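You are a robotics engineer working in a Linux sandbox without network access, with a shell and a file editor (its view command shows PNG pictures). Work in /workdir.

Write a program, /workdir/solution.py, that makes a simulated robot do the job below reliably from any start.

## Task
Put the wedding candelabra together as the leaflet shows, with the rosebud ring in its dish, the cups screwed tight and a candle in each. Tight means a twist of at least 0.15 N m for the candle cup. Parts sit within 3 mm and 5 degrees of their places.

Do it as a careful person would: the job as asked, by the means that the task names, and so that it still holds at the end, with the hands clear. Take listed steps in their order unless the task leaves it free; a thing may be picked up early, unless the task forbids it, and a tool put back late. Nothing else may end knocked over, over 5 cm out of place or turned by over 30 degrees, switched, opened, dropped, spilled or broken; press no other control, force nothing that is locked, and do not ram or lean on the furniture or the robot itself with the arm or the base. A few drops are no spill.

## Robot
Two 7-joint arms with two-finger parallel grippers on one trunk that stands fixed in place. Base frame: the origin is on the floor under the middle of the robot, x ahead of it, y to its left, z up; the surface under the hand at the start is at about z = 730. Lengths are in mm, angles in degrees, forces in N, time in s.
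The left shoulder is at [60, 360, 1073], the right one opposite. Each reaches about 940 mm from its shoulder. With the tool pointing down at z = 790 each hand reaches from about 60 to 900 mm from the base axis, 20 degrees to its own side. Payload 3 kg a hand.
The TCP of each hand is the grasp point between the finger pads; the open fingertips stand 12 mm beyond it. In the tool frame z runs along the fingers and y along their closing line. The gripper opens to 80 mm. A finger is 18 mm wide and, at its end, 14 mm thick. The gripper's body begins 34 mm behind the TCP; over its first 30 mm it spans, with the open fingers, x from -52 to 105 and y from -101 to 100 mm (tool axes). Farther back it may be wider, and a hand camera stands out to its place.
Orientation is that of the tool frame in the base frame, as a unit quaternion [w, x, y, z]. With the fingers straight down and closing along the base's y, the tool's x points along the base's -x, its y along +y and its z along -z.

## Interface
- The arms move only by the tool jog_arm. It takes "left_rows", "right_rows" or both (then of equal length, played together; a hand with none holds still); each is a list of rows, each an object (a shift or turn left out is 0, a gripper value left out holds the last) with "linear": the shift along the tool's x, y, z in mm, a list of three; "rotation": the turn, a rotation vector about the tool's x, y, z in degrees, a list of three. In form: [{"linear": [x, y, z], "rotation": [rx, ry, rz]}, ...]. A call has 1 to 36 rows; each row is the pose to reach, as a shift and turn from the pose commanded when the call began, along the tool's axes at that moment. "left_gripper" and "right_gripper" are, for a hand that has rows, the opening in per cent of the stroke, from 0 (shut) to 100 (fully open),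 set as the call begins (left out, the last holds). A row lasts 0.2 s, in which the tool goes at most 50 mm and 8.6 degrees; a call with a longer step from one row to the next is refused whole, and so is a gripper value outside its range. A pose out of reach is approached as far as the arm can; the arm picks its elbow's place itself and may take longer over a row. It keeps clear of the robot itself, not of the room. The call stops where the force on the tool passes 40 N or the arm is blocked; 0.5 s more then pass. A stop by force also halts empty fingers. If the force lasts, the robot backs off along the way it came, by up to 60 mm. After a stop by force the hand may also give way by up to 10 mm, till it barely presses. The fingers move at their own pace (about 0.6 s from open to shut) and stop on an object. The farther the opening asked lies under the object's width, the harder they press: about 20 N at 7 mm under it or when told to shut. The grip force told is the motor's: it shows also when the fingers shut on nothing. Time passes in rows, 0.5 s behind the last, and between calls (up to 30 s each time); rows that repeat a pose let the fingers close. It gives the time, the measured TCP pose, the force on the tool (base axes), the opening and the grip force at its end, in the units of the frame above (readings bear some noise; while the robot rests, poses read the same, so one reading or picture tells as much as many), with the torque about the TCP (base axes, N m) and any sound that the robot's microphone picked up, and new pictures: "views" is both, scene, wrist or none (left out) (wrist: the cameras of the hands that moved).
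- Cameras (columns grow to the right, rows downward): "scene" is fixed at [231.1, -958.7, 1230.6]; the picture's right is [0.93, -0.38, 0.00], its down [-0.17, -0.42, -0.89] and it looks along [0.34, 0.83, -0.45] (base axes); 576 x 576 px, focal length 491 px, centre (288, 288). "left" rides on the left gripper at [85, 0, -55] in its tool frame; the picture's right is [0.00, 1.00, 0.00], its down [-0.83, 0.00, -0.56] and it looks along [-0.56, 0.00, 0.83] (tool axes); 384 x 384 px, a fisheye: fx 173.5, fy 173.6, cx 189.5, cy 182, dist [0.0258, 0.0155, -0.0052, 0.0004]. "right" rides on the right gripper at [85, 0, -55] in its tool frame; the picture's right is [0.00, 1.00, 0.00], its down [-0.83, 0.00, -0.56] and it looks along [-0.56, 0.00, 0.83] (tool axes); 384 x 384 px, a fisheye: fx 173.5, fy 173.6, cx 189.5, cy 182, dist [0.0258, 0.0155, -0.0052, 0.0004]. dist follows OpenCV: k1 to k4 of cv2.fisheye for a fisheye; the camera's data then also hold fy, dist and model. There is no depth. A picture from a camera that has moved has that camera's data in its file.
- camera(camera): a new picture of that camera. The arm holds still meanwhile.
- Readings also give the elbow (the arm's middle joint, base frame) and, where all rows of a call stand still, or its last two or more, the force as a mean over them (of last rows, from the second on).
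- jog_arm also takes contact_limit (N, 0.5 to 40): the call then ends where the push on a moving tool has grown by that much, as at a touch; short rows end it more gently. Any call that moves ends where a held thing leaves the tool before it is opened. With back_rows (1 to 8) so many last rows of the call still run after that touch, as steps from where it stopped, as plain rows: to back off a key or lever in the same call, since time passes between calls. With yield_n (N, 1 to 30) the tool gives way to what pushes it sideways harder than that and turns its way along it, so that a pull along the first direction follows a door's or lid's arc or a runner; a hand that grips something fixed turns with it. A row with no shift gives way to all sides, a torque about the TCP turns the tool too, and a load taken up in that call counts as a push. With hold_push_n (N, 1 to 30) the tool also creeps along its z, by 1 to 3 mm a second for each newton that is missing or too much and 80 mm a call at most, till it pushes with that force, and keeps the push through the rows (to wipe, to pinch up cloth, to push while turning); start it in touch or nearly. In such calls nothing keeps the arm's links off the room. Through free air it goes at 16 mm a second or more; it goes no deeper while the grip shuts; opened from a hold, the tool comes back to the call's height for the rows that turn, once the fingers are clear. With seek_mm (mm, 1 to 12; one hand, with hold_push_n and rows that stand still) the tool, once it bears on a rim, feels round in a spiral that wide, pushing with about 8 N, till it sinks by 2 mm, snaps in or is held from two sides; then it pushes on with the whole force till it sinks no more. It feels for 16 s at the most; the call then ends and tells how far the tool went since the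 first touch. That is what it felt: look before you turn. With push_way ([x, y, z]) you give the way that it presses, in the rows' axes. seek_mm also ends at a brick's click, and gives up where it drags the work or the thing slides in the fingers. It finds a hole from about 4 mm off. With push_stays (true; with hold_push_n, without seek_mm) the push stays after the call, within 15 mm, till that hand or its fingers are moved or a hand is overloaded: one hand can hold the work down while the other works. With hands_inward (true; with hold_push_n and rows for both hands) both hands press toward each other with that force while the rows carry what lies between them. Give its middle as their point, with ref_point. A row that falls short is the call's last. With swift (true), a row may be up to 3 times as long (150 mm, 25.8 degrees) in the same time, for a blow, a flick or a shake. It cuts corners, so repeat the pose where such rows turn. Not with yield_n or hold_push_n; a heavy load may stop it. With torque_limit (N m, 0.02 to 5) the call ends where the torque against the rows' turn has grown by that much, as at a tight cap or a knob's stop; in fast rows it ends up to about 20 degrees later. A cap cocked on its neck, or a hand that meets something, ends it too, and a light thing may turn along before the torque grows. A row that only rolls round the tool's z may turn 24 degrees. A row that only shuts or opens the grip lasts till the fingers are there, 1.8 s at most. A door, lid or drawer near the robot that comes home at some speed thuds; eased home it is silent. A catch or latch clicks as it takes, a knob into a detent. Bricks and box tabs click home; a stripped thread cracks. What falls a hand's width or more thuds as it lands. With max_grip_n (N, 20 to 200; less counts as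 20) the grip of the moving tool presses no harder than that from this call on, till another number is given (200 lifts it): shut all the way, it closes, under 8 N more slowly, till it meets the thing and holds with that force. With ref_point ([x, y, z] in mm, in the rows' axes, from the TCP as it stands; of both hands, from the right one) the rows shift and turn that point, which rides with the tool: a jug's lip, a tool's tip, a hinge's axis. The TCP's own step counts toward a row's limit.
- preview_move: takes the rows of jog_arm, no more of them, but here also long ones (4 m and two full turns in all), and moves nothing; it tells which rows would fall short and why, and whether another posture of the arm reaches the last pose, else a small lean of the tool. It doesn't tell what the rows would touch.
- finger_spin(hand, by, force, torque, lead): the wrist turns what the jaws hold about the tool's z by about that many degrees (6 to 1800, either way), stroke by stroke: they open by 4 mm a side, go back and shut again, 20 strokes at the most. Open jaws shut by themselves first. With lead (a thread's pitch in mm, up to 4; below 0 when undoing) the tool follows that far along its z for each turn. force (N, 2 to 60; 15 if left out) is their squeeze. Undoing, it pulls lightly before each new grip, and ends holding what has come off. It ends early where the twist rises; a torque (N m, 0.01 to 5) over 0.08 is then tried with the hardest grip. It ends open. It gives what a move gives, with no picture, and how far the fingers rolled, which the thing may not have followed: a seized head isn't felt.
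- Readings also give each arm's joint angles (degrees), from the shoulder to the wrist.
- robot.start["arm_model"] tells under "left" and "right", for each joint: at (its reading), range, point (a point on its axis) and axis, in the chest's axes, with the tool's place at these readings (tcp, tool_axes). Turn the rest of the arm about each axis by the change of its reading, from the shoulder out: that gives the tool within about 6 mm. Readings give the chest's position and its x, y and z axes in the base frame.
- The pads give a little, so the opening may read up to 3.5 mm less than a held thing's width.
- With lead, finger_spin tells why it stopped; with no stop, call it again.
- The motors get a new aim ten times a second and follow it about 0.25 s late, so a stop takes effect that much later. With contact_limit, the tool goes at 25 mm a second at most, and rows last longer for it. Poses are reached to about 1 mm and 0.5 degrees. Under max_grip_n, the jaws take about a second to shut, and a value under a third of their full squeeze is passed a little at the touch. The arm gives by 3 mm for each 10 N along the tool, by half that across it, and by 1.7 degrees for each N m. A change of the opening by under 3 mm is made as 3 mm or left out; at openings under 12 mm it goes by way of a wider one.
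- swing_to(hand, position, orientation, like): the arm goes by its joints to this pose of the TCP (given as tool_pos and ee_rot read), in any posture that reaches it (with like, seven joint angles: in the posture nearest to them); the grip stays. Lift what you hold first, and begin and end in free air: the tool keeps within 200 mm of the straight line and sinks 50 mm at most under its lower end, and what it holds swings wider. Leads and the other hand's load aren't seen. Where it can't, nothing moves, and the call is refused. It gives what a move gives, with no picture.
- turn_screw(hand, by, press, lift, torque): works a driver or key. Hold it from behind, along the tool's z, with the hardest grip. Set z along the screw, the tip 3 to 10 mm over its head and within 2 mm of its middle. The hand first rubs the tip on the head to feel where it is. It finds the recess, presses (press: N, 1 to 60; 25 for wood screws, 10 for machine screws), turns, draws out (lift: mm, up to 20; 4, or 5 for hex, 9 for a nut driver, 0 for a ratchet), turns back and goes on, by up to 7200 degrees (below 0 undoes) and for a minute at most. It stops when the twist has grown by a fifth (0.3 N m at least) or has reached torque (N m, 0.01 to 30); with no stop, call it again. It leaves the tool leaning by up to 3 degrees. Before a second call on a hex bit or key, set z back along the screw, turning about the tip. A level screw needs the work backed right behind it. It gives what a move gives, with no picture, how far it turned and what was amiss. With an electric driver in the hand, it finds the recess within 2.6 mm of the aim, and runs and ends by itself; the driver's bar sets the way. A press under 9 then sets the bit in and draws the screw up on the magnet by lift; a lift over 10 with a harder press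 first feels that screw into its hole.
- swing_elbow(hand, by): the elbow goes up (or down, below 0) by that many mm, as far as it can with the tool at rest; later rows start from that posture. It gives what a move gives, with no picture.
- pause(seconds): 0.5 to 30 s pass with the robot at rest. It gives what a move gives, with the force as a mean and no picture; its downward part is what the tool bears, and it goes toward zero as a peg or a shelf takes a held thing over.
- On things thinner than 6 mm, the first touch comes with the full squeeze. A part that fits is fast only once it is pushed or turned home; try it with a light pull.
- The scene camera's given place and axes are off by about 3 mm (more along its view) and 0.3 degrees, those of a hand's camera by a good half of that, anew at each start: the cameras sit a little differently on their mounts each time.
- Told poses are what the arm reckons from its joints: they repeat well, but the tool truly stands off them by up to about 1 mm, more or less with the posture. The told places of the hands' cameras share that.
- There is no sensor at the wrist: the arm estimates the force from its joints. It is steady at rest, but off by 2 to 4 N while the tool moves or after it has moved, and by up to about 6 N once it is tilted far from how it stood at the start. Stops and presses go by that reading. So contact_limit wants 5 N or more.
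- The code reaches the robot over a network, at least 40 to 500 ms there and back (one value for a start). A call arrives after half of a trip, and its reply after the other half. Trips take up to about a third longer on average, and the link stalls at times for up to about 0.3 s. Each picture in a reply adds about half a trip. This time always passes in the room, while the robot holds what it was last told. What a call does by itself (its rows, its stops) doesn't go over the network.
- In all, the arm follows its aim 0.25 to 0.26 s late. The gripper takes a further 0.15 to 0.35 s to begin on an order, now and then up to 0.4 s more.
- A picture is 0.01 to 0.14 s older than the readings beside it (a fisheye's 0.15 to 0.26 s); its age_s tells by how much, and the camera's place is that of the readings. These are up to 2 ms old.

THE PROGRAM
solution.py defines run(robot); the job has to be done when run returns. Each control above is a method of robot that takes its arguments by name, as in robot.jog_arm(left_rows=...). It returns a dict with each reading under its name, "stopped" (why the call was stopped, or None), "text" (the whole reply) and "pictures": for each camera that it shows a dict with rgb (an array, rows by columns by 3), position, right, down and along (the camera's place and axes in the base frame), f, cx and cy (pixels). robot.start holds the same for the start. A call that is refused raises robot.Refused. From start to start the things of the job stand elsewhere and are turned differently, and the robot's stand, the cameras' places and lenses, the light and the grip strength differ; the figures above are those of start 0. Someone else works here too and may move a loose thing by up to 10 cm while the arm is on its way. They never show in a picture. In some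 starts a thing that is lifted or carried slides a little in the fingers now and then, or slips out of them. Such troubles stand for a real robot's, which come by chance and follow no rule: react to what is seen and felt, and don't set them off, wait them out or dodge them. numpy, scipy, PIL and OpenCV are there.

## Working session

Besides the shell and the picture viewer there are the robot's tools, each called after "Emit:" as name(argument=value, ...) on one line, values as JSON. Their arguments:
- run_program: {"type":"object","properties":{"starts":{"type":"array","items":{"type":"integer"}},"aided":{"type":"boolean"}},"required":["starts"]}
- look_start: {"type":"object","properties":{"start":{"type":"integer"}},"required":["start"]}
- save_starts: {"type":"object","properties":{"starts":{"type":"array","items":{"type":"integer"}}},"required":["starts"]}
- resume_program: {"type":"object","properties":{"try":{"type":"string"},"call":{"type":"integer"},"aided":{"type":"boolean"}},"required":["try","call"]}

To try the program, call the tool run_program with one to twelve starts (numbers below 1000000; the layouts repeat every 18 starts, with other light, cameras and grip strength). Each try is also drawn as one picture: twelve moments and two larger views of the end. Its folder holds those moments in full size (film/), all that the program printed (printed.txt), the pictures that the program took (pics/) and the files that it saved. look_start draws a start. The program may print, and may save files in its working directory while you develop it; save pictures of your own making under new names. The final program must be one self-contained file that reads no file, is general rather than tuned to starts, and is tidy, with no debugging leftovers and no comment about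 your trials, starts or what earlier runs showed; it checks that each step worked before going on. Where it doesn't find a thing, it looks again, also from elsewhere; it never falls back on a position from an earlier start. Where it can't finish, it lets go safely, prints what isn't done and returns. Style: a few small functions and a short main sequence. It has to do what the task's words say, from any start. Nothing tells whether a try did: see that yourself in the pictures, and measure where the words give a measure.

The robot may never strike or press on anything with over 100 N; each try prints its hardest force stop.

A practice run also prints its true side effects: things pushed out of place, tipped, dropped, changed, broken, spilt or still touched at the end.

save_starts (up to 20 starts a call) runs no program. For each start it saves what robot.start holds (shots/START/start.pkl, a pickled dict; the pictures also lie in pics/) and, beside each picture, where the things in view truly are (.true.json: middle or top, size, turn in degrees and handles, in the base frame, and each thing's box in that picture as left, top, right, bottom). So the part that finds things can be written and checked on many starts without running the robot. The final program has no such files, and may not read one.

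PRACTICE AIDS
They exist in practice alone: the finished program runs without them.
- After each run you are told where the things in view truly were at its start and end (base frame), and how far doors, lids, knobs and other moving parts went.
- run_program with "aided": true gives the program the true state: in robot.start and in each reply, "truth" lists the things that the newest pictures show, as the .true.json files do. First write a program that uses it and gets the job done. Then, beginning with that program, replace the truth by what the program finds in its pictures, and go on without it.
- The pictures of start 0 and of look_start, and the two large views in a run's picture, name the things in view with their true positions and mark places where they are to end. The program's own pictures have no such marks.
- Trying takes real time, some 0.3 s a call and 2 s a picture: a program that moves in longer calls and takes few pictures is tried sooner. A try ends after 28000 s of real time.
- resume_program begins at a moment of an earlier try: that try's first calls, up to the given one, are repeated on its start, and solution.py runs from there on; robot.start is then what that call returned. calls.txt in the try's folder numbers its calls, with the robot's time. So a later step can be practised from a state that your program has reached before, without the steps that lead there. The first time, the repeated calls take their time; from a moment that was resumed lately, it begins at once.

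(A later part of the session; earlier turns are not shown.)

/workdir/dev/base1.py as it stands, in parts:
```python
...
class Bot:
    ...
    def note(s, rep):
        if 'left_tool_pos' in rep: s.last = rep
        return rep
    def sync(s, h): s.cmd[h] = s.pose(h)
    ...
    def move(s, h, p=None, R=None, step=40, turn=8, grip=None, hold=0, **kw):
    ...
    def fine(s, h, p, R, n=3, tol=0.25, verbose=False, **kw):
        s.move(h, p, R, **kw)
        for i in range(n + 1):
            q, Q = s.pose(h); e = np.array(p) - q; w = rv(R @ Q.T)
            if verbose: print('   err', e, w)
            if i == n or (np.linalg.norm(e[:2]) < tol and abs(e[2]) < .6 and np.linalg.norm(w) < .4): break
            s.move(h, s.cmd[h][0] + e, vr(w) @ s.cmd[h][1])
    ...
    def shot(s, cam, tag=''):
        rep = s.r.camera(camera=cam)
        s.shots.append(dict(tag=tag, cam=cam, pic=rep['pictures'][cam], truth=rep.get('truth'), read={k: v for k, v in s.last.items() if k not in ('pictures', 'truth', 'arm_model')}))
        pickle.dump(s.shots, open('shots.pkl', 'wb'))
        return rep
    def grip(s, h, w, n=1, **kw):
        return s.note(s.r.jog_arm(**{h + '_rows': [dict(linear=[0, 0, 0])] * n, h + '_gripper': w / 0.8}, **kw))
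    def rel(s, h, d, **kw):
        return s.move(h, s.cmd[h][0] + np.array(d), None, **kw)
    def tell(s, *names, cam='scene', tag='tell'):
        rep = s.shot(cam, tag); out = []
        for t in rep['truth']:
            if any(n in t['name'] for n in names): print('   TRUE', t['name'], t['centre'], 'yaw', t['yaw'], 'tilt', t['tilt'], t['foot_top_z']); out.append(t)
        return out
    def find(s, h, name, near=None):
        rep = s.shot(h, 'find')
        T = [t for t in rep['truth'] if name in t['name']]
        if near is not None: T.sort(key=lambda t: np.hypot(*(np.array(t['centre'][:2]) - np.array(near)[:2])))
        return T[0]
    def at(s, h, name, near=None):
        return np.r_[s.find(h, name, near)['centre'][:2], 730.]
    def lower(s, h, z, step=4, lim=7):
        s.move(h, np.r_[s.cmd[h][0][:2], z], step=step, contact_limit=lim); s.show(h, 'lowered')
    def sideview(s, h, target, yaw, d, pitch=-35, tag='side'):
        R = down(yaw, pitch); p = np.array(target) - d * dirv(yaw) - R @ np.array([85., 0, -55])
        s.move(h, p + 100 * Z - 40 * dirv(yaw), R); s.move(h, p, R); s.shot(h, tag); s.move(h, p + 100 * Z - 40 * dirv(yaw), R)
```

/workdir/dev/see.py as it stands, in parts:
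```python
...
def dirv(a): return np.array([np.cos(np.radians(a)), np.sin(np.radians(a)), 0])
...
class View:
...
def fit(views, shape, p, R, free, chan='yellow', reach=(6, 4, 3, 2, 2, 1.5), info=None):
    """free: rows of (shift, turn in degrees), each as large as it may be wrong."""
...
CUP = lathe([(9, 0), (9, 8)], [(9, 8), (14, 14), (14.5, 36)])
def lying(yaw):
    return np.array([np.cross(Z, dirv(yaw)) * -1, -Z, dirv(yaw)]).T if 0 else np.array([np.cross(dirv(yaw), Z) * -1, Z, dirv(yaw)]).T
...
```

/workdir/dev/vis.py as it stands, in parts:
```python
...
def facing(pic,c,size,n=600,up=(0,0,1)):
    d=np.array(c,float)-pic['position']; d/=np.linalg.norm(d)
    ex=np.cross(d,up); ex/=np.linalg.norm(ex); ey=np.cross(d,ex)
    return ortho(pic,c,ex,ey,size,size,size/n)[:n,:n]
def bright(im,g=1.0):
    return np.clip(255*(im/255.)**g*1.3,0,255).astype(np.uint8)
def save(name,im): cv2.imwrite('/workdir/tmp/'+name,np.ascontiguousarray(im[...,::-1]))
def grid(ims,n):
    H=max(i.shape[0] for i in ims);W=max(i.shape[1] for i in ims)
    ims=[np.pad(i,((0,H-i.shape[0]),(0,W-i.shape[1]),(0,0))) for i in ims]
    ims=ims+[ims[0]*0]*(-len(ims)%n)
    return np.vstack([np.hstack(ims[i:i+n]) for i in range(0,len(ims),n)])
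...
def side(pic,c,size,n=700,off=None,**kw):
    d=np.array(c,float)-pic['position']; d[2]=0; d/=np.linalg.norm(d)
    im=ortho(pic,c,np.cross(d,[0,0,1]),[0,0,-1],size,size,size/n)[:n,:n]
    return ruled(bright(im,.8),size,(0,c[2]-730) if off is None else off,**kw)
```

```bash
cd /workdir && cat > dev/kin.py <<'E'
import numpy as np, pickle
from scipy.spatial.transform import Rotation as Rot
def down(yaw, pitch=0.0, roll=0.0):
    return (Rot.from_euler('z', yaw, degrees=True) * Rot.from_matrix(np.diag([-1., 1, -1])) * Rot.from_euler('YX', [pitch, roll], degrees=True)).as_matrix()
class Kin:
    def __init__(s, start, h):
        m = start['arm_model'][h]; c = np.array(start['chest position'])
        s.at = np.array(m['at']); s.lim = np.array(m['range']); s.pt = np.array(m['point']) + c; s.ax = np.array(m['axis']); s.ax /= np.linalg.norm(s.ax, axis=1)[:, None]
        s.tcp = np.array(m['tcp']) + c; s.R = np.array(m['tool_axes']).T
    def fk(s, q):
        R = np.eye(3); t = np.zeros(3); P = []; A = []
        Rs = Rot.from_rotvec(s.ax * np.radians(q - s.at)[:, None]).as_matrix()
        for i in range(7):
            P.append(R @ s.pt[i] + t); A.append(R @ s.ax[i])
            t = t + R @ (s.pt[i] - Rs[i] @ s.pt[i]); R = R @ Rs[i]
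        return R @ s.tcp + t, R @ s.R, np.array(P), np.array(A)
    def ik(s, p, R, q, n=60, null=0.1):
        q = np.array(q, float); mid = s.lim.mean(1); half = (s.lim[:, 1] - s.lim[:, 0]) / 2
        for i in range(n):
            a, B, P, A = s.fk(q)
            e = np.r_[(p - a) / 200, Rot.from_matrix(R @ B.T).as_rotvec()]
            J = np.r_[np.cross(A, a - P).T / 200, A.T]
            Ji = J.T @ np.linalg.inv(J @ J.T + 1e-3 * np.eye(6))
            g = -((q - mid) / half) ** 5 * null * (i < n - 8)
            d = Ji @ e + (np.eye(7) - Ji @ J) @ g
            d *= min(1, .3 / np.abs(d).max())
            q = np.clip(q + np.degrees(d), s.lim[:, 0], s.lim[:, 1])
        a, B, P, A = s.fk(q)
        return q, np.linalg.norm(p - a), np.degrees(np.linalg.norm(Rot.from_matrix(R @ B.T).as_rotvec())), P
E
cat > tmp/t.py <<'E'
import sys; sys.path.insert(0,'dev')
from kin import *
np.set_printoptions(precision=0,suppress=True,linewidth=200)
S=pickle.load(open('shots/0/start.pkl','rb'))
k=Kin(S,'right')
def show(p,yaw,pitch):
    q=k.at
    for f in np.linspace(0,1,6)[1:]:
        q,e,w,P=k.ik(np.array(p,float),down(yaw*min(1,2*f),pitch*max(0,2*f-1)),q,n=30)
    print(p,yaw,pitch,'q',q,'err %.0f %.0f'%(e,w),'elbow',P[3],'wrist',P[4])
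for y in (-78,78):
  for yaw,pitch in((0,60),(0,90),(45,60),(45,90),(90,60),(0,-45),(90,-45)): show([380,y,870],yaw,pitch)
show([380,-300,755],0,55);show([380,-300,755],0,-35);show([380,-300,755],90,55);show([380,-300,755],90,-35)
for yaw,pitch in((0,0),(0,-15),(0,-25),(0,-30),(180,25),(180,35),(180,45)): show([930,-388,744],yaw,pitch)
for yaw,pitch in((0,0),(0,-10),(0,-20),(180,25)): show([887,-353,744],yaw,pitch)
E
python3 tmp/t.py
```

```text
[380, -78, 870] 0 60 q [  2.  33.  29. 114.  14.  88.  27.] err 0 0 elbow [ 293. -311. 1297.] wrist [ 520. -118. 1042.]
[380, -78, 870] 0 90 q [  3.  53.  26.  96.  20. 115.  31.] err 0 0 elbow [ 355. -308. 1203.] wrist [ 587. -123.  946.]
[380, -78, 870] 45 60 q [ 19.  38.  26. 104. -12. 102.   9.] err 0 0 elbow [ 287. -242. 1277.] wrist [ 485.    9. 1049.]
[380, -78, 870] 45 90 q [ 27.  59.  20.  80.  -9. 135.  10.] err 0 0 elbow [ 323. -192. 1171.] wrist [537.  57. 957.]
[380, -78, 870] 90 60 q [ 32.  31.  25. 116. -38.  96. -12.] err 0 0 elbow [ 235. -210. 1305.] wrist [ 362.   58. 1048.]
[380, -78, 870] 0 -45 q [  12.    2.   34.  154. -108.   33.  119.] err 0 27 elbow [ 130. -298. 1386.] wrist [ 285. -127. 1068.]
[380, -78, 870] 90 -45 q [   4.    3.   30.  153.   97.   35. -146.] err 0 0 elbow [ 144. -312. 1385.] wrist [ 330. -173. 1068.]
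[380, 78, 870] 0 60 q [13. 48. 34. 93. 16. 89. 41.] err 0 0 elbow [ 323. -250. 1232.] wrist [ 526.   20. 1031.]
[380, 78, 870] 0 90 q [ 15.  68.  32.  73.  27. 115.  45.] err 0 0 elbow [ 357. -235. 1128.] wrist [587.  16. 932.]
[380, 78, 870] 45 60 q [ 33.  59.  29.  67. -10. 118.  18.] err 0 0 elbow [ 298. -159. 1171.] wrist [ 497.  156. 1046.]
[380, 78, 870] 45 90 q [ 40.  78.  22.  42.   0. 150.  22.] err 39 2 elbow [ 289. -127. 1063.] wrist [527. 168. 959.]
[380, 78, 870] 90 60 q [ 45.  52.  25.  78. -38. 114. -12.] err 0 0 elbow [ 243. -125. 1207.] wrist [ 361.  214. 1048.]
[380, 78, 870] 0 -45 q [ 75.  17. -16. 133. -83.  34. 119.] err 0 16 elbow [ 126. -201. 1351.] wrist [ 277.   15. 1060.]
[380, 78, 870] 90 -45 q [-16.  42.  56. 145. -24. -15. -41.] err 0 0 elbow [ 316. -361. 1276.] wrist [ 322. -116.  969.]
[380, -300, 755] 0 55 q [-14.  37.  20. 128.  -5.  73.  12.] err 0 0 elbow [ 311. -394. 1280.] wrist [ 500. -319.  944.]
[380, -300, 755] 0 -35 q [ 44.  42. -21. 174.   4. -33.  29.] err 115 31 elbow [ 272. -195. 1258.] wrist [ 187. -340.  904.]
[380, -300, 755] 90 55 q [ 62.  32. -29. 146. -41.  48. -18.] err 0 0 elbow [ 200. -177. 1304.] wrist [ 353. -178.  942.]
[380, -300, 755] 90 -35 q [-81.  51.  48. 159. -55.  11. -73.] err 0 0 elbow [ 164. -628. 1228.] wrist [ 296. -440.  909.]
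[930, -388, 744] 0 0 q [-2. 81. -0. 33.  0. 65. -2.] err 68 2 elbow [ 385. -370. 1040.] wrist [ 769. -383.  960.]
[930, -388, 744] 0 -15 q [-2. 84.  0. 33.  0. 48. -2.] err 28 0 elbow [ 383. -371. 1024.] wrist [ 763. -384.  926.]
[930, -388, 744] 0 -25 q [-2. 95.  1. 17.  0. 42. -2.] err 8 1 elbow [ 367. -370.  962.] wrist [ 754. -384.  894.]
[930, -388, 744] 0 -30 q [-2. 86.  1. 35.  1. 28. -3.] err 0 0 elbow [ 380. -371. 1011.] wrist [ 750. -384.  879.]
[930, -388, 744] 180 25 q [  -2.   93.    2.   20.   -1.   42. -182.] err 7 0 elbow [ 371. -370.  973.] wrist [ 756. -384.  896.]
[930, -388, 744] 180 35 q [  -7.   84.    9.   44.  -14.   18. -177.] err 0 0 elbow [ 382. -384. 1027.] wrist [ 739. -393.  863.]
[930, -388, 744] 180 45 q [  -7.   84.    8.   48.  -19.    3. -171.] err 0 0 elbow [ 382. -390. 1024.] wrist [ 722. -402.  829.]
[887, -353, 744] 0 0 q [ 0. 81. -0. 34.  0. 64.  0.] err 29 1 elbow [ 385. -357. 1043.] wrist [ 768. -354.  955.]
[887, -353, 744] 0 -10 q [ 1. 83. -0. 33. -0. 54.  1.] err 0 0 elbow [ 384. -357. 1029.] wrist [ 764. -354.  933.]
[887, -353, 744] 0 -20 q [ 1. 72. -0. 58. -0. 30.  1.] err 0 0 elbow [ 386. -357. 1092.] wrist [ 733. -354.  908.]
[887, -353, 744] 180 25 q [  -8.   71.   11.   62.  -22.   23. -168.] err 0 0 elbow [ 385. -387. 1097.] wrist [ 721. -371.  895.]
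```

```bash
cd /workdir && cat > dev/e13.py <<'E'
def cup_pose(b, h, near):
    t = b.find(h, 'cup', near); v = View(b.shots[-1]['pic']); best = None
    for yaw in range(0, 360, 30):
        R = lying(yaw); p = np.r_[t['centre'][:2], 744.5] - 18 * R[:, 2]
        p, R, q = fit([v], CUP, p, R, [[5, 0, 0, 0, 0, 0], [0, 5, 0, 0, 0, 0], [0, 0, 0, 0, 0, 20]])
        if best is None or q > best[0]: best = q, p, R
    q, p, R = best; yaw = np.degrees(np.arctan2(R[1, 2], R[0, 2]))
    print('cup', p + 18 * R[:, 2], yaw, q, t['centre'])
    return np.r_[t['centre'][:2], 744.5], yaw
def cupsay(b, h, near, tag):
    t = b.find(h, 'cup', near); b.shots[-1]['tag'] = tag; print('   ', tag, t['centre'], t['yaw'], t['tilt'], t['foot_top_z']); return t
def run(robot):
    b = Bot(robot); h = 'right'
    F = b.at(h, 'foot'); S = F - [0, 77.5, 0]
    b.move(h, [480, -304, 820], down(0), grip=50)
    C, yaw = cup_pose(b, h, [436, -304])
    R = down(yaw + 180, 0); G = C + 7 * dirv(yaw)
    b.move(h, G + 60 * Z, R); b.fine(h, G, R, step=15, n=2); b.grip(h, 0); b.show(h, 'cup')
    cupsay(b, h, C, 'gripped')
    b.rel(h, [0, 0, 200], step=20)
    R2 = down(20, 90)
    b.move(h, S + 200 * Z, down(20, 0), step=20)
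    b.fine(h, S + (125 + 25) * Z, R2, step=20); b.show(h); cupsay(b, h, S, 'over')
    b.lower(h, 860, step=2, lim=6); cupsay(b, h, S, 'on')
    b.grip(h, 45); cupsay(b, h, S, 'free')
    b.rel(h, [0, 0, 100]); b.move(h, S + 200 * Z, down(0))
    t = cupsay(b, h, S, 'left')
    top = t['foot_top_z'][1]
    b.fine(h, np.r_[S[:2], top - 6], down(0), step=10); b.show(h)
    for i in range(5):
        b.note(robot.finger_spin(hand=h, by=360, lead=1.0, torque=0.25)); b.sync(h); b.show(h, 'spin'); cupsay(b, h, S, 'spun')
E
cat dev/base1.py dev/see.py dev/e13.py > solution.py
```

```text
(no output)
```

Emit:
resume_program(try="013_start0", call=126, aided=true)

```text
start 0: the program ran to its end; ended at 375 s after 37 calls; force stops 0; side effects: none; picture: runs/015_start0/film.png
truly, at the start (base frame, mm): candelabra foot middle [436.0, -96.0, 789.0], turned -65.0 degrees; flower dish middle [634.0, 91.0, 738.0], turned -15.0 degrees; rosebud ring middle [740.0, -102.0, 742.0], turned 15.0 degrees; column sleeve middle [793.0, 179.0, 757.0], turned 163.0 degrees; candelabra arm bar middle [632.0, -409.0, 745.0], turned -4.0 degrees; drip pan middle [598.0, -222.0, 736.0], turned 60.0 degrees; taper candle middle [704.0, -204.0, 793.0], turned -94.0 degrees; drip pan middle [930.0, -388.0, 736.0], turned 155.0 degrees; taper candle middle [699.0, -269.0, 793.0], turned -94.0 degrees; drip pan middle [561.0, -512.0, 736.0], turned 44.0 degrees; taper candle middle [695.0, -334.0, 793.0], turned -94.0 degrees; candle cup middle [436.0, -304.0, 744.0], turned 159.0 degrees; candle cup middle [657.0, -488.0, 744.0], turned 37.0 degrees; candle cup middle [577.0, -32.0, 744.0], turned -108.0 degrees; leaflet middle [911.0, -103.0, 863.0], turned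 -89.0 degrees; candle rack middle [699.0, -269.0, 747.0], turned -94.0 degrees
truly, at the end (base frame, mm): candelabra foot middle [381.0, 0.0, 789.0], turned 0.0 degrees; flower dish middle [381.0, 0.0, 770.0], turned -15.0 degrees; rosebud ring middle [381.0, 0.0, 777.0], turned 105.0 degrees; column sleeve middle [381.0, 0.0, 792.0], turned 165.0 degrees; candelabra arm bar middle [381.0, 0.0, 834.0], turned 87.0 degrees; drip pan middle [381.0, 0.0, 847.0], turned 56.0 degrees; taper candle middle [703.0, -205.0, 793.0], turned -96.0 degrees; drip pan middle [930.0, -388.0, 736.0], turned 155.0 degrees; taper candle middle [699.0, -269.0, 793.0], turned -94.0 degrees; drip pan middle [376.0, -78.0, 847.0], turned 40.0 degrees; taper candle middle [695.0, -334.0, 793.0], turned -94.0 degrees; candle cup middle [376.0, -78.0, 861.0], turned -1.0 degrees; candle cup middle [657.0, -488.0, 744.0], turned 37.0 degrees; candle cup middle [577.0, -32.0, 744.0], turned -108.0 degrees; pink potted plant middle [560.0, 402.0, 766.0], turned -90.0 degrees; yellow potted plant middle [560.0, 324.0, 766.0], turned -90.0 degrees
 0.0, 0.05] w 28.3 20.3 j [ -9  24   8 152 -39   5 -94] 
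       ['stops so far: 1, the hardest at 40 N']
    gripped [435.0, -304.0, 745.0] 50.0 90 [730.0, 759.0]
 t 251.9 p [381.2, -77.1, 880.3] F [1.8, 0.6, -0.7] M [0.45, -0.25, 0.27] w 28.3 20.0 j [-117  -63  140   82   31  141  -12] 
       ['stops so far: 1, the hardest at 40 N']
    over [383.0, -77.0, 874.0] 19.0 1 [855.0, 892.0]
lowered t 254.0 p [381.8, -78.4, 870.9] F [4.1, 0.5, 0.2] M [0.47, -0.35, 0.45] w 28.3 19.8 j [-117  -64  140   81   31  140  -13] stopped in row 7 (right hand): the force on the tool changed by as muc
       ['stops so far: 1, the hardest at 40 N']
    on [383.0, -78.0, 864.0] 20.0 0 [846.0, 882.0]
    free [383.0, -79.0, 863.0] 19.0 1 [845.0, 882.0]
    left [383.0, -79.0, 863.0] 19.0 1 [845.0, 882.0]
 t 263.8 p [381.4, -78.1, 875.6] F [0.0, 2.0, -1.8] M [-0.19, 0.0, -0.01] w 45.2 0.1 j [-50 -28  97 148  48  39   7] 
       ['stops so far: 1, the hardest at 40 N']
spin t 291.9 p [379.6, -78.5, 878.5] F [-1.6, 0.6, -1.1] M [0.04, -0.25, 0.13] w 44.1 0.1 j [-50 -21  96 149  38  35  15] 
       ['stops so far: 1, the hardest at 40 N', 'fingers rolled: 360.0', 'strokes: 4']
    spun [380.0, -79.0, 862.0] 17.0 1 [843.0, 880.0]
spin t 320.2 p [377.1, -77.7, 880.3] F [0.1, 1.1, -2.2] M [-0.03, 0.16, 0.02] w 43.9 0.1 j [-48 -17  95 150  33  33  20] 
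       ['stops so far: 1, the hardest at 40 N', 'fingers rolled: 360.0', 'strokes: 4']
    spun [378.0, -79.0, 861.0] 15.0 1 [843.0, 879.0]
spin t 348.7 p [377.1, -78.2, 881.0] F [-0.6, 1.9, -1.2] M [-0.29, 0.0, 0.0] w 43.9 0.0 j [-48 -17  95 150  31  33  21] 
       ['stops so far: 1, the hardest at 40 N', 'fingers rolled: 360.0', 'strokes: 4']
    spun [378.0, -79.0, 860.0] 14.0 1 [841.0, 878.0]
spin t 360.8 p [377.1, -78.6, 882.5] F [0.3, 0.5, -2.8] M [-0.05, 0.1, 0.06] w 43.9 0.1 j [-47 -19  94 150  36  35  32] the twist at the wrist rose to the torque asked for
       ['stops so far: 1, the hardest at 40 N', 'fingers rolled: 11.0', 'strokes: 2', 'stopped: the twist at the wrist rose to the torque asked for']
    spun [377.0, -78.0, 860.0] 0.0 1 [842.0, 878.0]
spin t 374.9 p [376.3, -79.7, 883.1] F [-0.3, 2.3, -1.8] M [-0.13, -0.1, 0.08] w 42.9 0.1 j [-46 -26  93 149  45  39  58] the twist at the wrist rose to the torque asked for
       ['stops so far: 1, the hardest at 40 N', 'fingers rolled: 29.0', 'strokes: 2', 'stopped: the twist at the wrist rose to the torque asked for']
    spun [376.0, -78.0, 861.0] -1.0 0 [843.0, 879.0]
```

```bash
cd /workdir && tail -3 runs/015_start0/calls.txt | cut -c1-200; sed -n '1,/^def run/p' dev/e13.py | head -n -1 > dev/cuplib.py; cat > dev/e14.py <<'E'
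def run(robot):
    b = Bot(robot); h = 'right'
    b.rel(h, [0, 0, 80])
    F = b.at(h, 'foot'); S = F.copy()
    b.note(robot.swing_to(hand=h, position=[500, -300, 950], orientation=[0, 0, 1, 0], like=[0, 0, 0, 130, 0, 50, 0])); b.sync(h); b.show(h, 'swung')
    b.move(h, [640, -488, 830], down(0), grip=50)
    C, yaw = cup_pose(b, h, [657, -488])
    yaw = (yaw + 180 + 110) % 360 - 110 - 180
    R = down(yaw + 180, 0); G = C + 7 * dirv(yaw)
    b.move(h, G + 150 * Z, down((yaw + 180) / 2)); b.move(h, G + 150 * Z, R); b.fine(h, G, R, step=25, n=2); b.grip(h, 0); b.show(h, 'cup')
    cupsay(b, h, C, 'gripped')
    b.rel(h, [0, 0, 200], step=20)
    R2 = down(0, 90)
    b.move(h, [450, -200, 950], down((yaw + 180) / 2), step=20)
    b.move(h, S + 220 * Z, down(0, 0), step=20)
    for off in ([0, 3.5, 0], [0, 2.5, 0], [0, 1.5, 0]):
        b.fine(h, S + off + (125 + 25) * Z, R2, step=20); cupsay(b, h, S, 'over')
        b.lower(h, 860, step=2, lim=6); t = cupsay(b, h, S, 'on')
        if t['foot_top_z'][0] < 847.5: break
        if off[1] == 3.5:
            b.move(h, hold=3, hold_push_n=8, seek_mm=5, push_way=[-1, 0, 0]); b.show(h, 'seek'); t = cupsay(b, h, S, 'sought')
            if t['foot_top_z'][0] < 847.5: break
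    b.grip(h, 45); cupsay(b, h, S, 'free')
    b.rel(h, [0, 0, 100]); b.move(h, S + 200 * Z, down(0))
    t = cupsay(b, h, S, 'left')
    top = t['foot_top_z'][1]
    b.fine(h, np.r_[S[:2], top - 10], down(0), step=10); b.show(h)
    for tq in (.2, .3, .45, .8):
        b.note(robot.finger_spin(hand=h, by=1500 if tq == .2 else 60, lead=1.0, torque=tq)); b.sync(h); b.show(h, 'spin'); cupsay(b, h, S, 'spun'); b.tell('foot', 'bar', cam=h)
    b.rel(h, [0, 0, 100])
    K = np.array([695., -334, 730]); R = down(90)
    b.move(h, K + 220 * Z, R, grip=40); b.fine(h, K + 95 * Z, R, step=20); b.shot(h, 'candle'); b.grip(h, 0); b.show(h, 'candle')
    b.rel(h, [0, 0, 170], step=20); b.shot(h, 'candle up'); b.fine(h, S + (160 + 87) * Z, R, step=30); b.tell('taper', cam=h)
    b.lower(h, 930, step=4, lim=8); b.tell('taper', cam=h)
    b.move(h, hold=10, hold_push_n=18); b.show(h, 'pushed'); b.tell('taper', cam=h)
    b.grip(h, 40); b.rel(h, [0, 0, 60]); b.tell('taper', cam=h)
    b.move(h, [400, -300, 1020], down(90)); b.sideview(h, F + 140 * Z + [0, -78, 0], 90, 130, tag='side')
E
cat dev/base1.py dev/see.py dev/cuplib.py dev/e14.py > solution.py
```

```text
161 360.8 s camera
162 374.9 s finger_spin
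163 375.0 s camera
```

Emit:
resume_program(try="015_start0", call=163, aided=true)

```text
start 0: the program ran to its end; ended at 458 s after 71 calls; force stops 0; side effects: none; picture: runs/016_start0/film.png
truly, at the start (base frame, mm): candelabra foot middle [436.0, -96.0, 789.0], turned -65.0 degrees; flower dish middle [634.0, 91.0, 738.0], turned -15.0 degrees; rosebud ring middle [740.0, -102.0, 742.0], turned 15.0 degrees; column sleeve middle [793.0, 179.0, 757.0], turned 163.0 degrees; candelabra arm bar middle [632.0, -409.0, 745.0], turned -4.0 degrees; drip pan middle [598.0, -222.0, 736.0], turned 60.0 degrees; taper candle middle [704.0, -204.0, 793.0], turned -94.0 degrees; drip pan middle [930.0, -388.0, 736.0], turned 155.0 degrees; taper candle middle [699.0, -269.0, 793.0], turned -94.0 degrees; drip pan middle [561.0, -512.0, 736.0], turned 44.0 degrees; taper candle middle [695.0, -334.0, 793.0], turned -94.0 degrees; candle cup middle [436.0, -304.0, 744.0], turned 159.0 degrees; candle cup middle [657.0, -488.0, 744.0], turned 37.0 degrees; candle cup middle [577.0, -32.0, 744.0], turned -108.0 degrees; leaflet middle [911.0, -103.0, 863.0], turned -89.0 degrees; candle rack middle [699.0, -269.0, 747.0], turned -94.0 degrees
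truly, at the end (base frame, mm): candelabra foot middle [381.0, 0.0, 789.0], turned 0.0 degrees; flower dish middle [381.0, 0.0, 770.0], turned -15.0 degrees; rosebud ring middle [381.0, 0.0, 777.0], turned 105.0 degrees; column sleeve middle [381.0, 0.0, 792.0], turned 165.0 degrees; candelabra arm bar middle [381.0, 0.0, 834.0], turned 90.0 degrees; drip pan middle [381.0, 0.0, 847.0], turned 60.0 degrees; taper candle middle [703.0, -205.0, 793.0], turned -96.0 degrees; drip pan middle [930.0, -388.0, 736.0], turned 155.0 degrees; taper candle middle [699.0, -269.0, 793.0], turned -94.0 degrees; drip pan middle [576.0, -101.0, 736.0], turned 49.0 degrees; taper candle middle [381.0, 0.0, 913.0], turned -94.0 degrees; candle cup middle [604.0, -142.0, 744.0], turned -71.0 degrees; candle cup middle [381.0, 0.0, 861.0], turned -26.0 degrees; candle cup middle [577.0, -32.0, 744.0], turned -108.0 degrees; pink potted plant middle [560.0, 402.0, 766.0], turned -90.0 degrees; yellow potted plant middle [560.0, 324.0, 766.0], turned -90.0 degrees
0, 0.0, 861.0] 91.0 0 [843.0, 879.0]
   TRUE candelabra foot [381.0, 0.0, 789.0] yaw 0.0 tilt 0 [730.0, 849.0]
   TRUE candelabra arm bar [381.0, 0.0, 834.0] yaw 90.0 tilt 0 [819.0, 849.0]
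spin t 410.0 p [380.1, 0.3, 870.0] F [0.9, 0.2, -2.5] M [-0.06, 0.18, 0.06] w 43.9 0.0 j [ 34  10  14 141  -7  30  98] 
       ['stops so far: 1, the hardest at 40 N', 'fingers rolled: 60.0', 'strokes: 1']
    spun [381.0, 0.0, 861.0] 30.0 0 [843.0, 879.0]
   TRUE candelabra foot [381.0, 0.0, 789.0] yaw 0.0 tilt 0 [730.0, 849.0]
   TRUE candelabra arm bar [381.0, 0.0, 834.0] yaw 90.0 tilt 0 [819.0, 849.0]
spin t 423.3 p [380.6, 0.1, 869.6] F [1.6, 0.9, -2.6] M [-0.05, 0.1, 0.07] w 43.1 0.1 j [ 34  10  14 141  -7  30  97] 
       ['stops so far: 1, the hardest at 40 N', 'fingers rolled: 60.0', 'strokes: 1']
    spun [381.0, 0.0, 861.0] -26.0 0 [843.0, 879.0]
   TRUE candelabra foot [381.0, 0.0, 789.0] yaw 0.0 tilt 0 [730.0, 849.0]
   TRUE candelabra arm bar [381.0, 0.0, 834.0] yaw 90.0 tilt 0 [818.0, 849.0]
candle t 433.8 p [695.2, -334.0, 824.7] F [-1.1, 1.4, -1.5] M [-0.18, -0.05, 0.04] w 19.8 19.7 j [  4  35  -1 108   1  38 -88] 
       ['stops so far: 1, the hardest at 40 N']
   TRUE taper candle [703.0, -205.0, 793.0] yaw -96.0 tilt 0 [738.0, 848.0]
   TRUE taper candle [699.0, -269.0, 793.0] yaw -94.0 tilt 0 [738.0, 848.0]
   TRUE taper candle [381.0, 1.0, 945.0] yaw -94.0 tilt 0 [890.0, 1000.0]
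lowered t 445.3 p [380.5, 0.6, 944.5] F [-0.6, 1.5, -0.5] M [-0.05, -0.05, 0.18] w 19.8 20.1 j [ 26   0  22 140   0  40 -42] stopped in row 10 (right hand): the force on the tool changed by as mu
       ['stops so far: 1, the hardest at 40 N']
   TRUE taper candle [703.0, -205.0, 793.0] yaw -96.0 tilt 0 [738.0, 848.0]
   TRUE taper candle [699.0, -269.0, 793.0] yaw -94.0 tilt 0 [738.0, 848.0]
   TRUE taper candle [381.0, 1.0, 913.0] yaw -94.0 tilt 1 [858.0, 968.0]
pushed t 448.2 p [381.6, 1.8, 944.1] F [-3.6, -1.1, 18.2] M [-0.08, 0.13, 0.1] w 19.8 20.3 j [ 26   0  22 139   0  40 -42] 
       ['stops so far: 1, the hardest at 40 N']
   TRUE taper candle [703.0, -205.0, 793.0] yaw -96.0 tilt 0 [738.0, 848.0]
   TRUE taper candle [699.0, -269.0, 793.0] yaw -94.0 tilt 0 [738.0, 848.0]
   TRUE taper candle [382.0, 2.0, 913.0] yaw -94.0 tilt 3 [857.0, 969.0]
   TRUE taper candle [703.0, -205.0, 793.0] yaw -96.0 tilt 0 [738.0, 848.0]
   TRUE taper candle [699.0, -269.0, 793.0] yaw -94.0 tilt 0 [738.0, 848.0]
   TRUE taper candle [381.0, 0.0, 913.0] yaw -94.0 tilt 0 [858.0, 968.0]
```

```bash
cd /workdir && grep -v "stops so far: 1, the hardest at 40 N'\]" runs/016_start0/printed.txt | cut -c1-250 | head -36
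```

```text
swung t 278.9 p [499.5, -300.5, 949.7] F [1.0, 1.7, -1.6] M [-0.21, 0.09, -0.01] w 0.0 14.4 j [  3  -7   5 147   1  40   7] 
cup [ 658.2  -486.81  744.5 ] -142.3802807079562 0.864 [657.0, -488.0, 744.0]
cup t 288.9 p [651.7, -491.8, 744.4] F [-1.4, 1.4, -4.1] M [-0.04, -0.18, -0.16] w 28.3 20.3 j [-15  41   3 112  -4  27 -48] 
    gripped [658.0, -488.0, 745.0] 111.0 90 [730.0, 759.0]
    over [383.0, 3.0, 871.0] 6.0 1 [853.0, 889.0]
lowered t 305.9 p [380.2, 3.6, 876.3] F [-0.8, 0.1, 2.3] M [0.42, -0.28, 0.34] w 28.1 20.1 j [  7  60  31  87  24 114  39] stopped in row 5 (right hand): the force on the tool changed by as muc
    on [383.0, 3.0, 867.0] 6.0 1 [849.0, 885.0]
seek t 313.6 p [378.0, 0.7, 874.0] F [0.9, -1.5, 2.6] M [0.45, -0.37, 0.46] w 27.9 20.2 j [  7  59  31  88  24 114  38] stopped in row 4 (right hand): it sank and bears again, or is held fro
    sought [381.0, 0.0, 865.0] 8.0 0 [847.0, 883.0]
    free [381.0, 0.0, 865.0] 9.0 0 [847.0, 883.0]
    left [381.0, 0.0, 865.0] 9.0 0 [847.0, 883.0]
 t 323.3 p [380.4, -0.1, 872.9] F [-0.7, 2.7, -0.7] M [-0.29, -0.05, 0.09] w 44.8 0.1 j [ 15  11  32 141 -11  30  56] 
spin t 383.2 p [379.7, 0.6, 870.4] F [-0.7, 1.6, -0.4] M [-0.19, -0.05, 0.1] w 44.3 0.0 j [ 33  10  15 141  -7  30  94] 
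       ['stops so far: 1, the hardest at 40 N', 'fingers rolled: 940.0', 'strokes: 6']
    spun [381.0, 0.0, 861.0] 151.0 0 [843.0, 879.0]
   TRUE candelabra foot [381.0, 0.0, 789.0] yaw 0.0 tilt 0 [730.0, 849.0]
   TRUE candelabra arm bar [381.0, 0.0, 834.0] yaw 90.0 tilt 0 [819.0, 849.0]
spin t 396.2 p [380.1, 0.3, 870.2] F [0.5, 4.6, -2.9] M [-0.43, 0.1, 0.14] w 44.1 0.0 j [ 34  10  14 141  -7  30  99] 
       ['stops so far: 1, the hardest at 40 N', 'fingers rolled: 60.0', 'strokes: 1']
    spun [381.0, 0.0, 861.0] 91.0 0 [843.0, 879.0]
   TRUE candelabra foot [381.0, 0.0, 789.0] yaw 0.0 tilt 0 [730.0, 849.0]
   TRUE candelabra arm bar [381.0, 0.0, 834.0] yaw 90.0 tilt 0 [819.0, 849.0]
spin t 410.0 p [380.1, 0.3, 870.0] F [0.9, 0.2, -2.5] M [-0.06, 0.18, 0.06] w 43.9 0.0 j [ 34  10  14 141  -7  30  98] 
       ['stops so far: 1, the hardest at 40 N', 'fingers rolled: 60.0', 'strokes: 1']
    spun [381.0, 0.0, 861.0] 30.0 0 [843.0, 879.0]
   TRUE candelabra foot [381.0, 0.0, 789.0] yaw 0.0 tilt 0 [730.0, 849.0]
   TRUE candelabra arm bar [381.0, 0.0, 834.0] yaw 90.0 tilt 0 [819.0, 849.0]
spin t 423.3 p [380.6, 0.1, 869.6] F [1.6, 0.9, -2.6] M [-0.05, 0.1, 0.07] w 43.1 0.1 j [ 34  10  14 141  -7  30  97] 
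       ['stops so far: 1, the hardest at 40 N', 'fingers rolled: 60.0', 'strokes: 1']
    spun [381.0, 0.0, 861.0] -26.0 0 [843.0, 879.0]
   TRUE candelabra foot [381.0, 0.0, 789.0] yaw 0.0 tilt 0 [730.0, 849.0]
   TRUE candelabra arm bar [381.0, 0.0, 834.0] yaw 90.0 tilt 0 [818.0, 849.0]
candle t 433.8 p [695.2, -334.0, 824.7] F [-1.1, 1.4, -1.5] M [-0.18, -0.05, 0.04] w 19.8 19.7 j [  4  35  -1 108   1  38 -88] 
   TRUE taper candle [703.0, -205.0, 793.0] yaw -96.0 tilt 0 [738.0, 848.0]
   TRUE taper candle [699.0, -269.0, 793.0] yaw -94.0 tilt 0 [738.0, 848.0]
   TRUE taper candle [381.0, 1.0, 945.0] yaw -94.0 tilt 0 [890.0, 1000.0]
```

View /workdir/runs/016_start0/film.png

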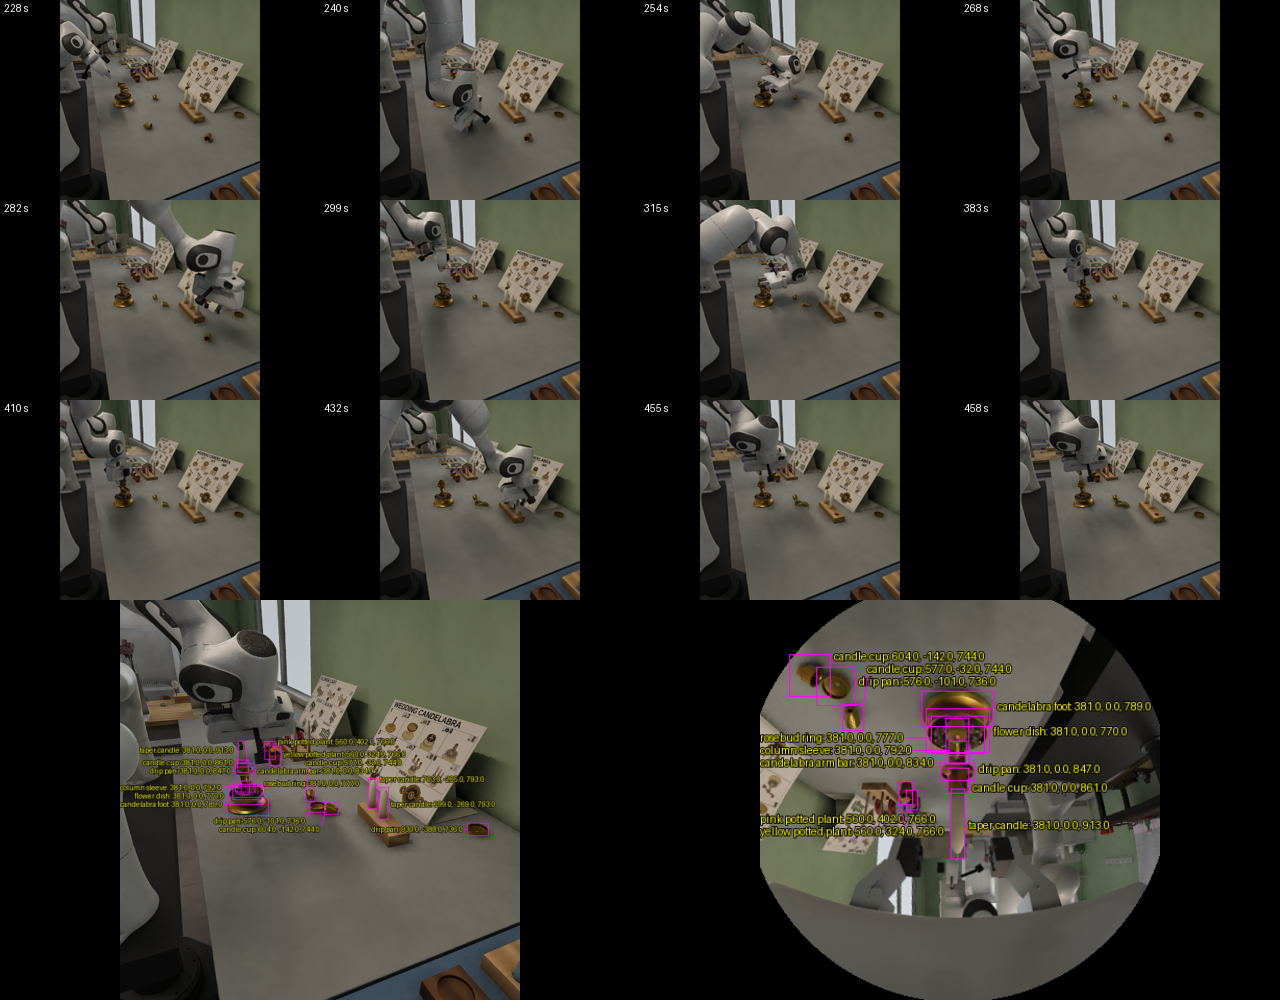

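```bash
cd /workdir && cat > tmp/t.py <<'E'
import sys; sys.path.insert(0,'dev')
from vis import *
from scipy.spatial.transform import Rotation as Rot
ims=[]
S=pickle.load(open('runs/016_start0/shots.pkl','rb'))
for s in S:
    q=s['read']['right_ee_rot'];R=Rot.from_quat([*q[1:],q[0]]).as_matrix(); p=np.array(s['read']['right_tool_pos'])
    if s['tag']=='candle': ims.append(bright(facing(s['pic'],p+[0,0,-25],170,400),.8)); ims.append(bright(facing(s['pic'],p+R@[0,20,4],40,400,up=R[:,2]),.6))
    if s['tag']=='candle up': ims.append(bright(facing(s['pic'],p+[0,0,-25],170,400),.8))
    if s['tag']=='side': ims.append(side(s['pic'],[381,0,850],260,400,lab=50,step=10))
S=pickle.load(open('runs/013_start0/shots.pkl','rb'))
for s in S:
    r=[t for t in s['truth'] if 'ring' in t['name']]
    if r and len(ims)<6 and s['cam']!='scene' and np.linalg.norm(s['pic']['position']-r[0]['centre'])<170: ims.append(bright(facing(s['pic'],r[0]['centre'],130,400),.8))
save('a.png',grid(ims,3))
E
python3 tmp/t.py
```

```text
(no output)
```

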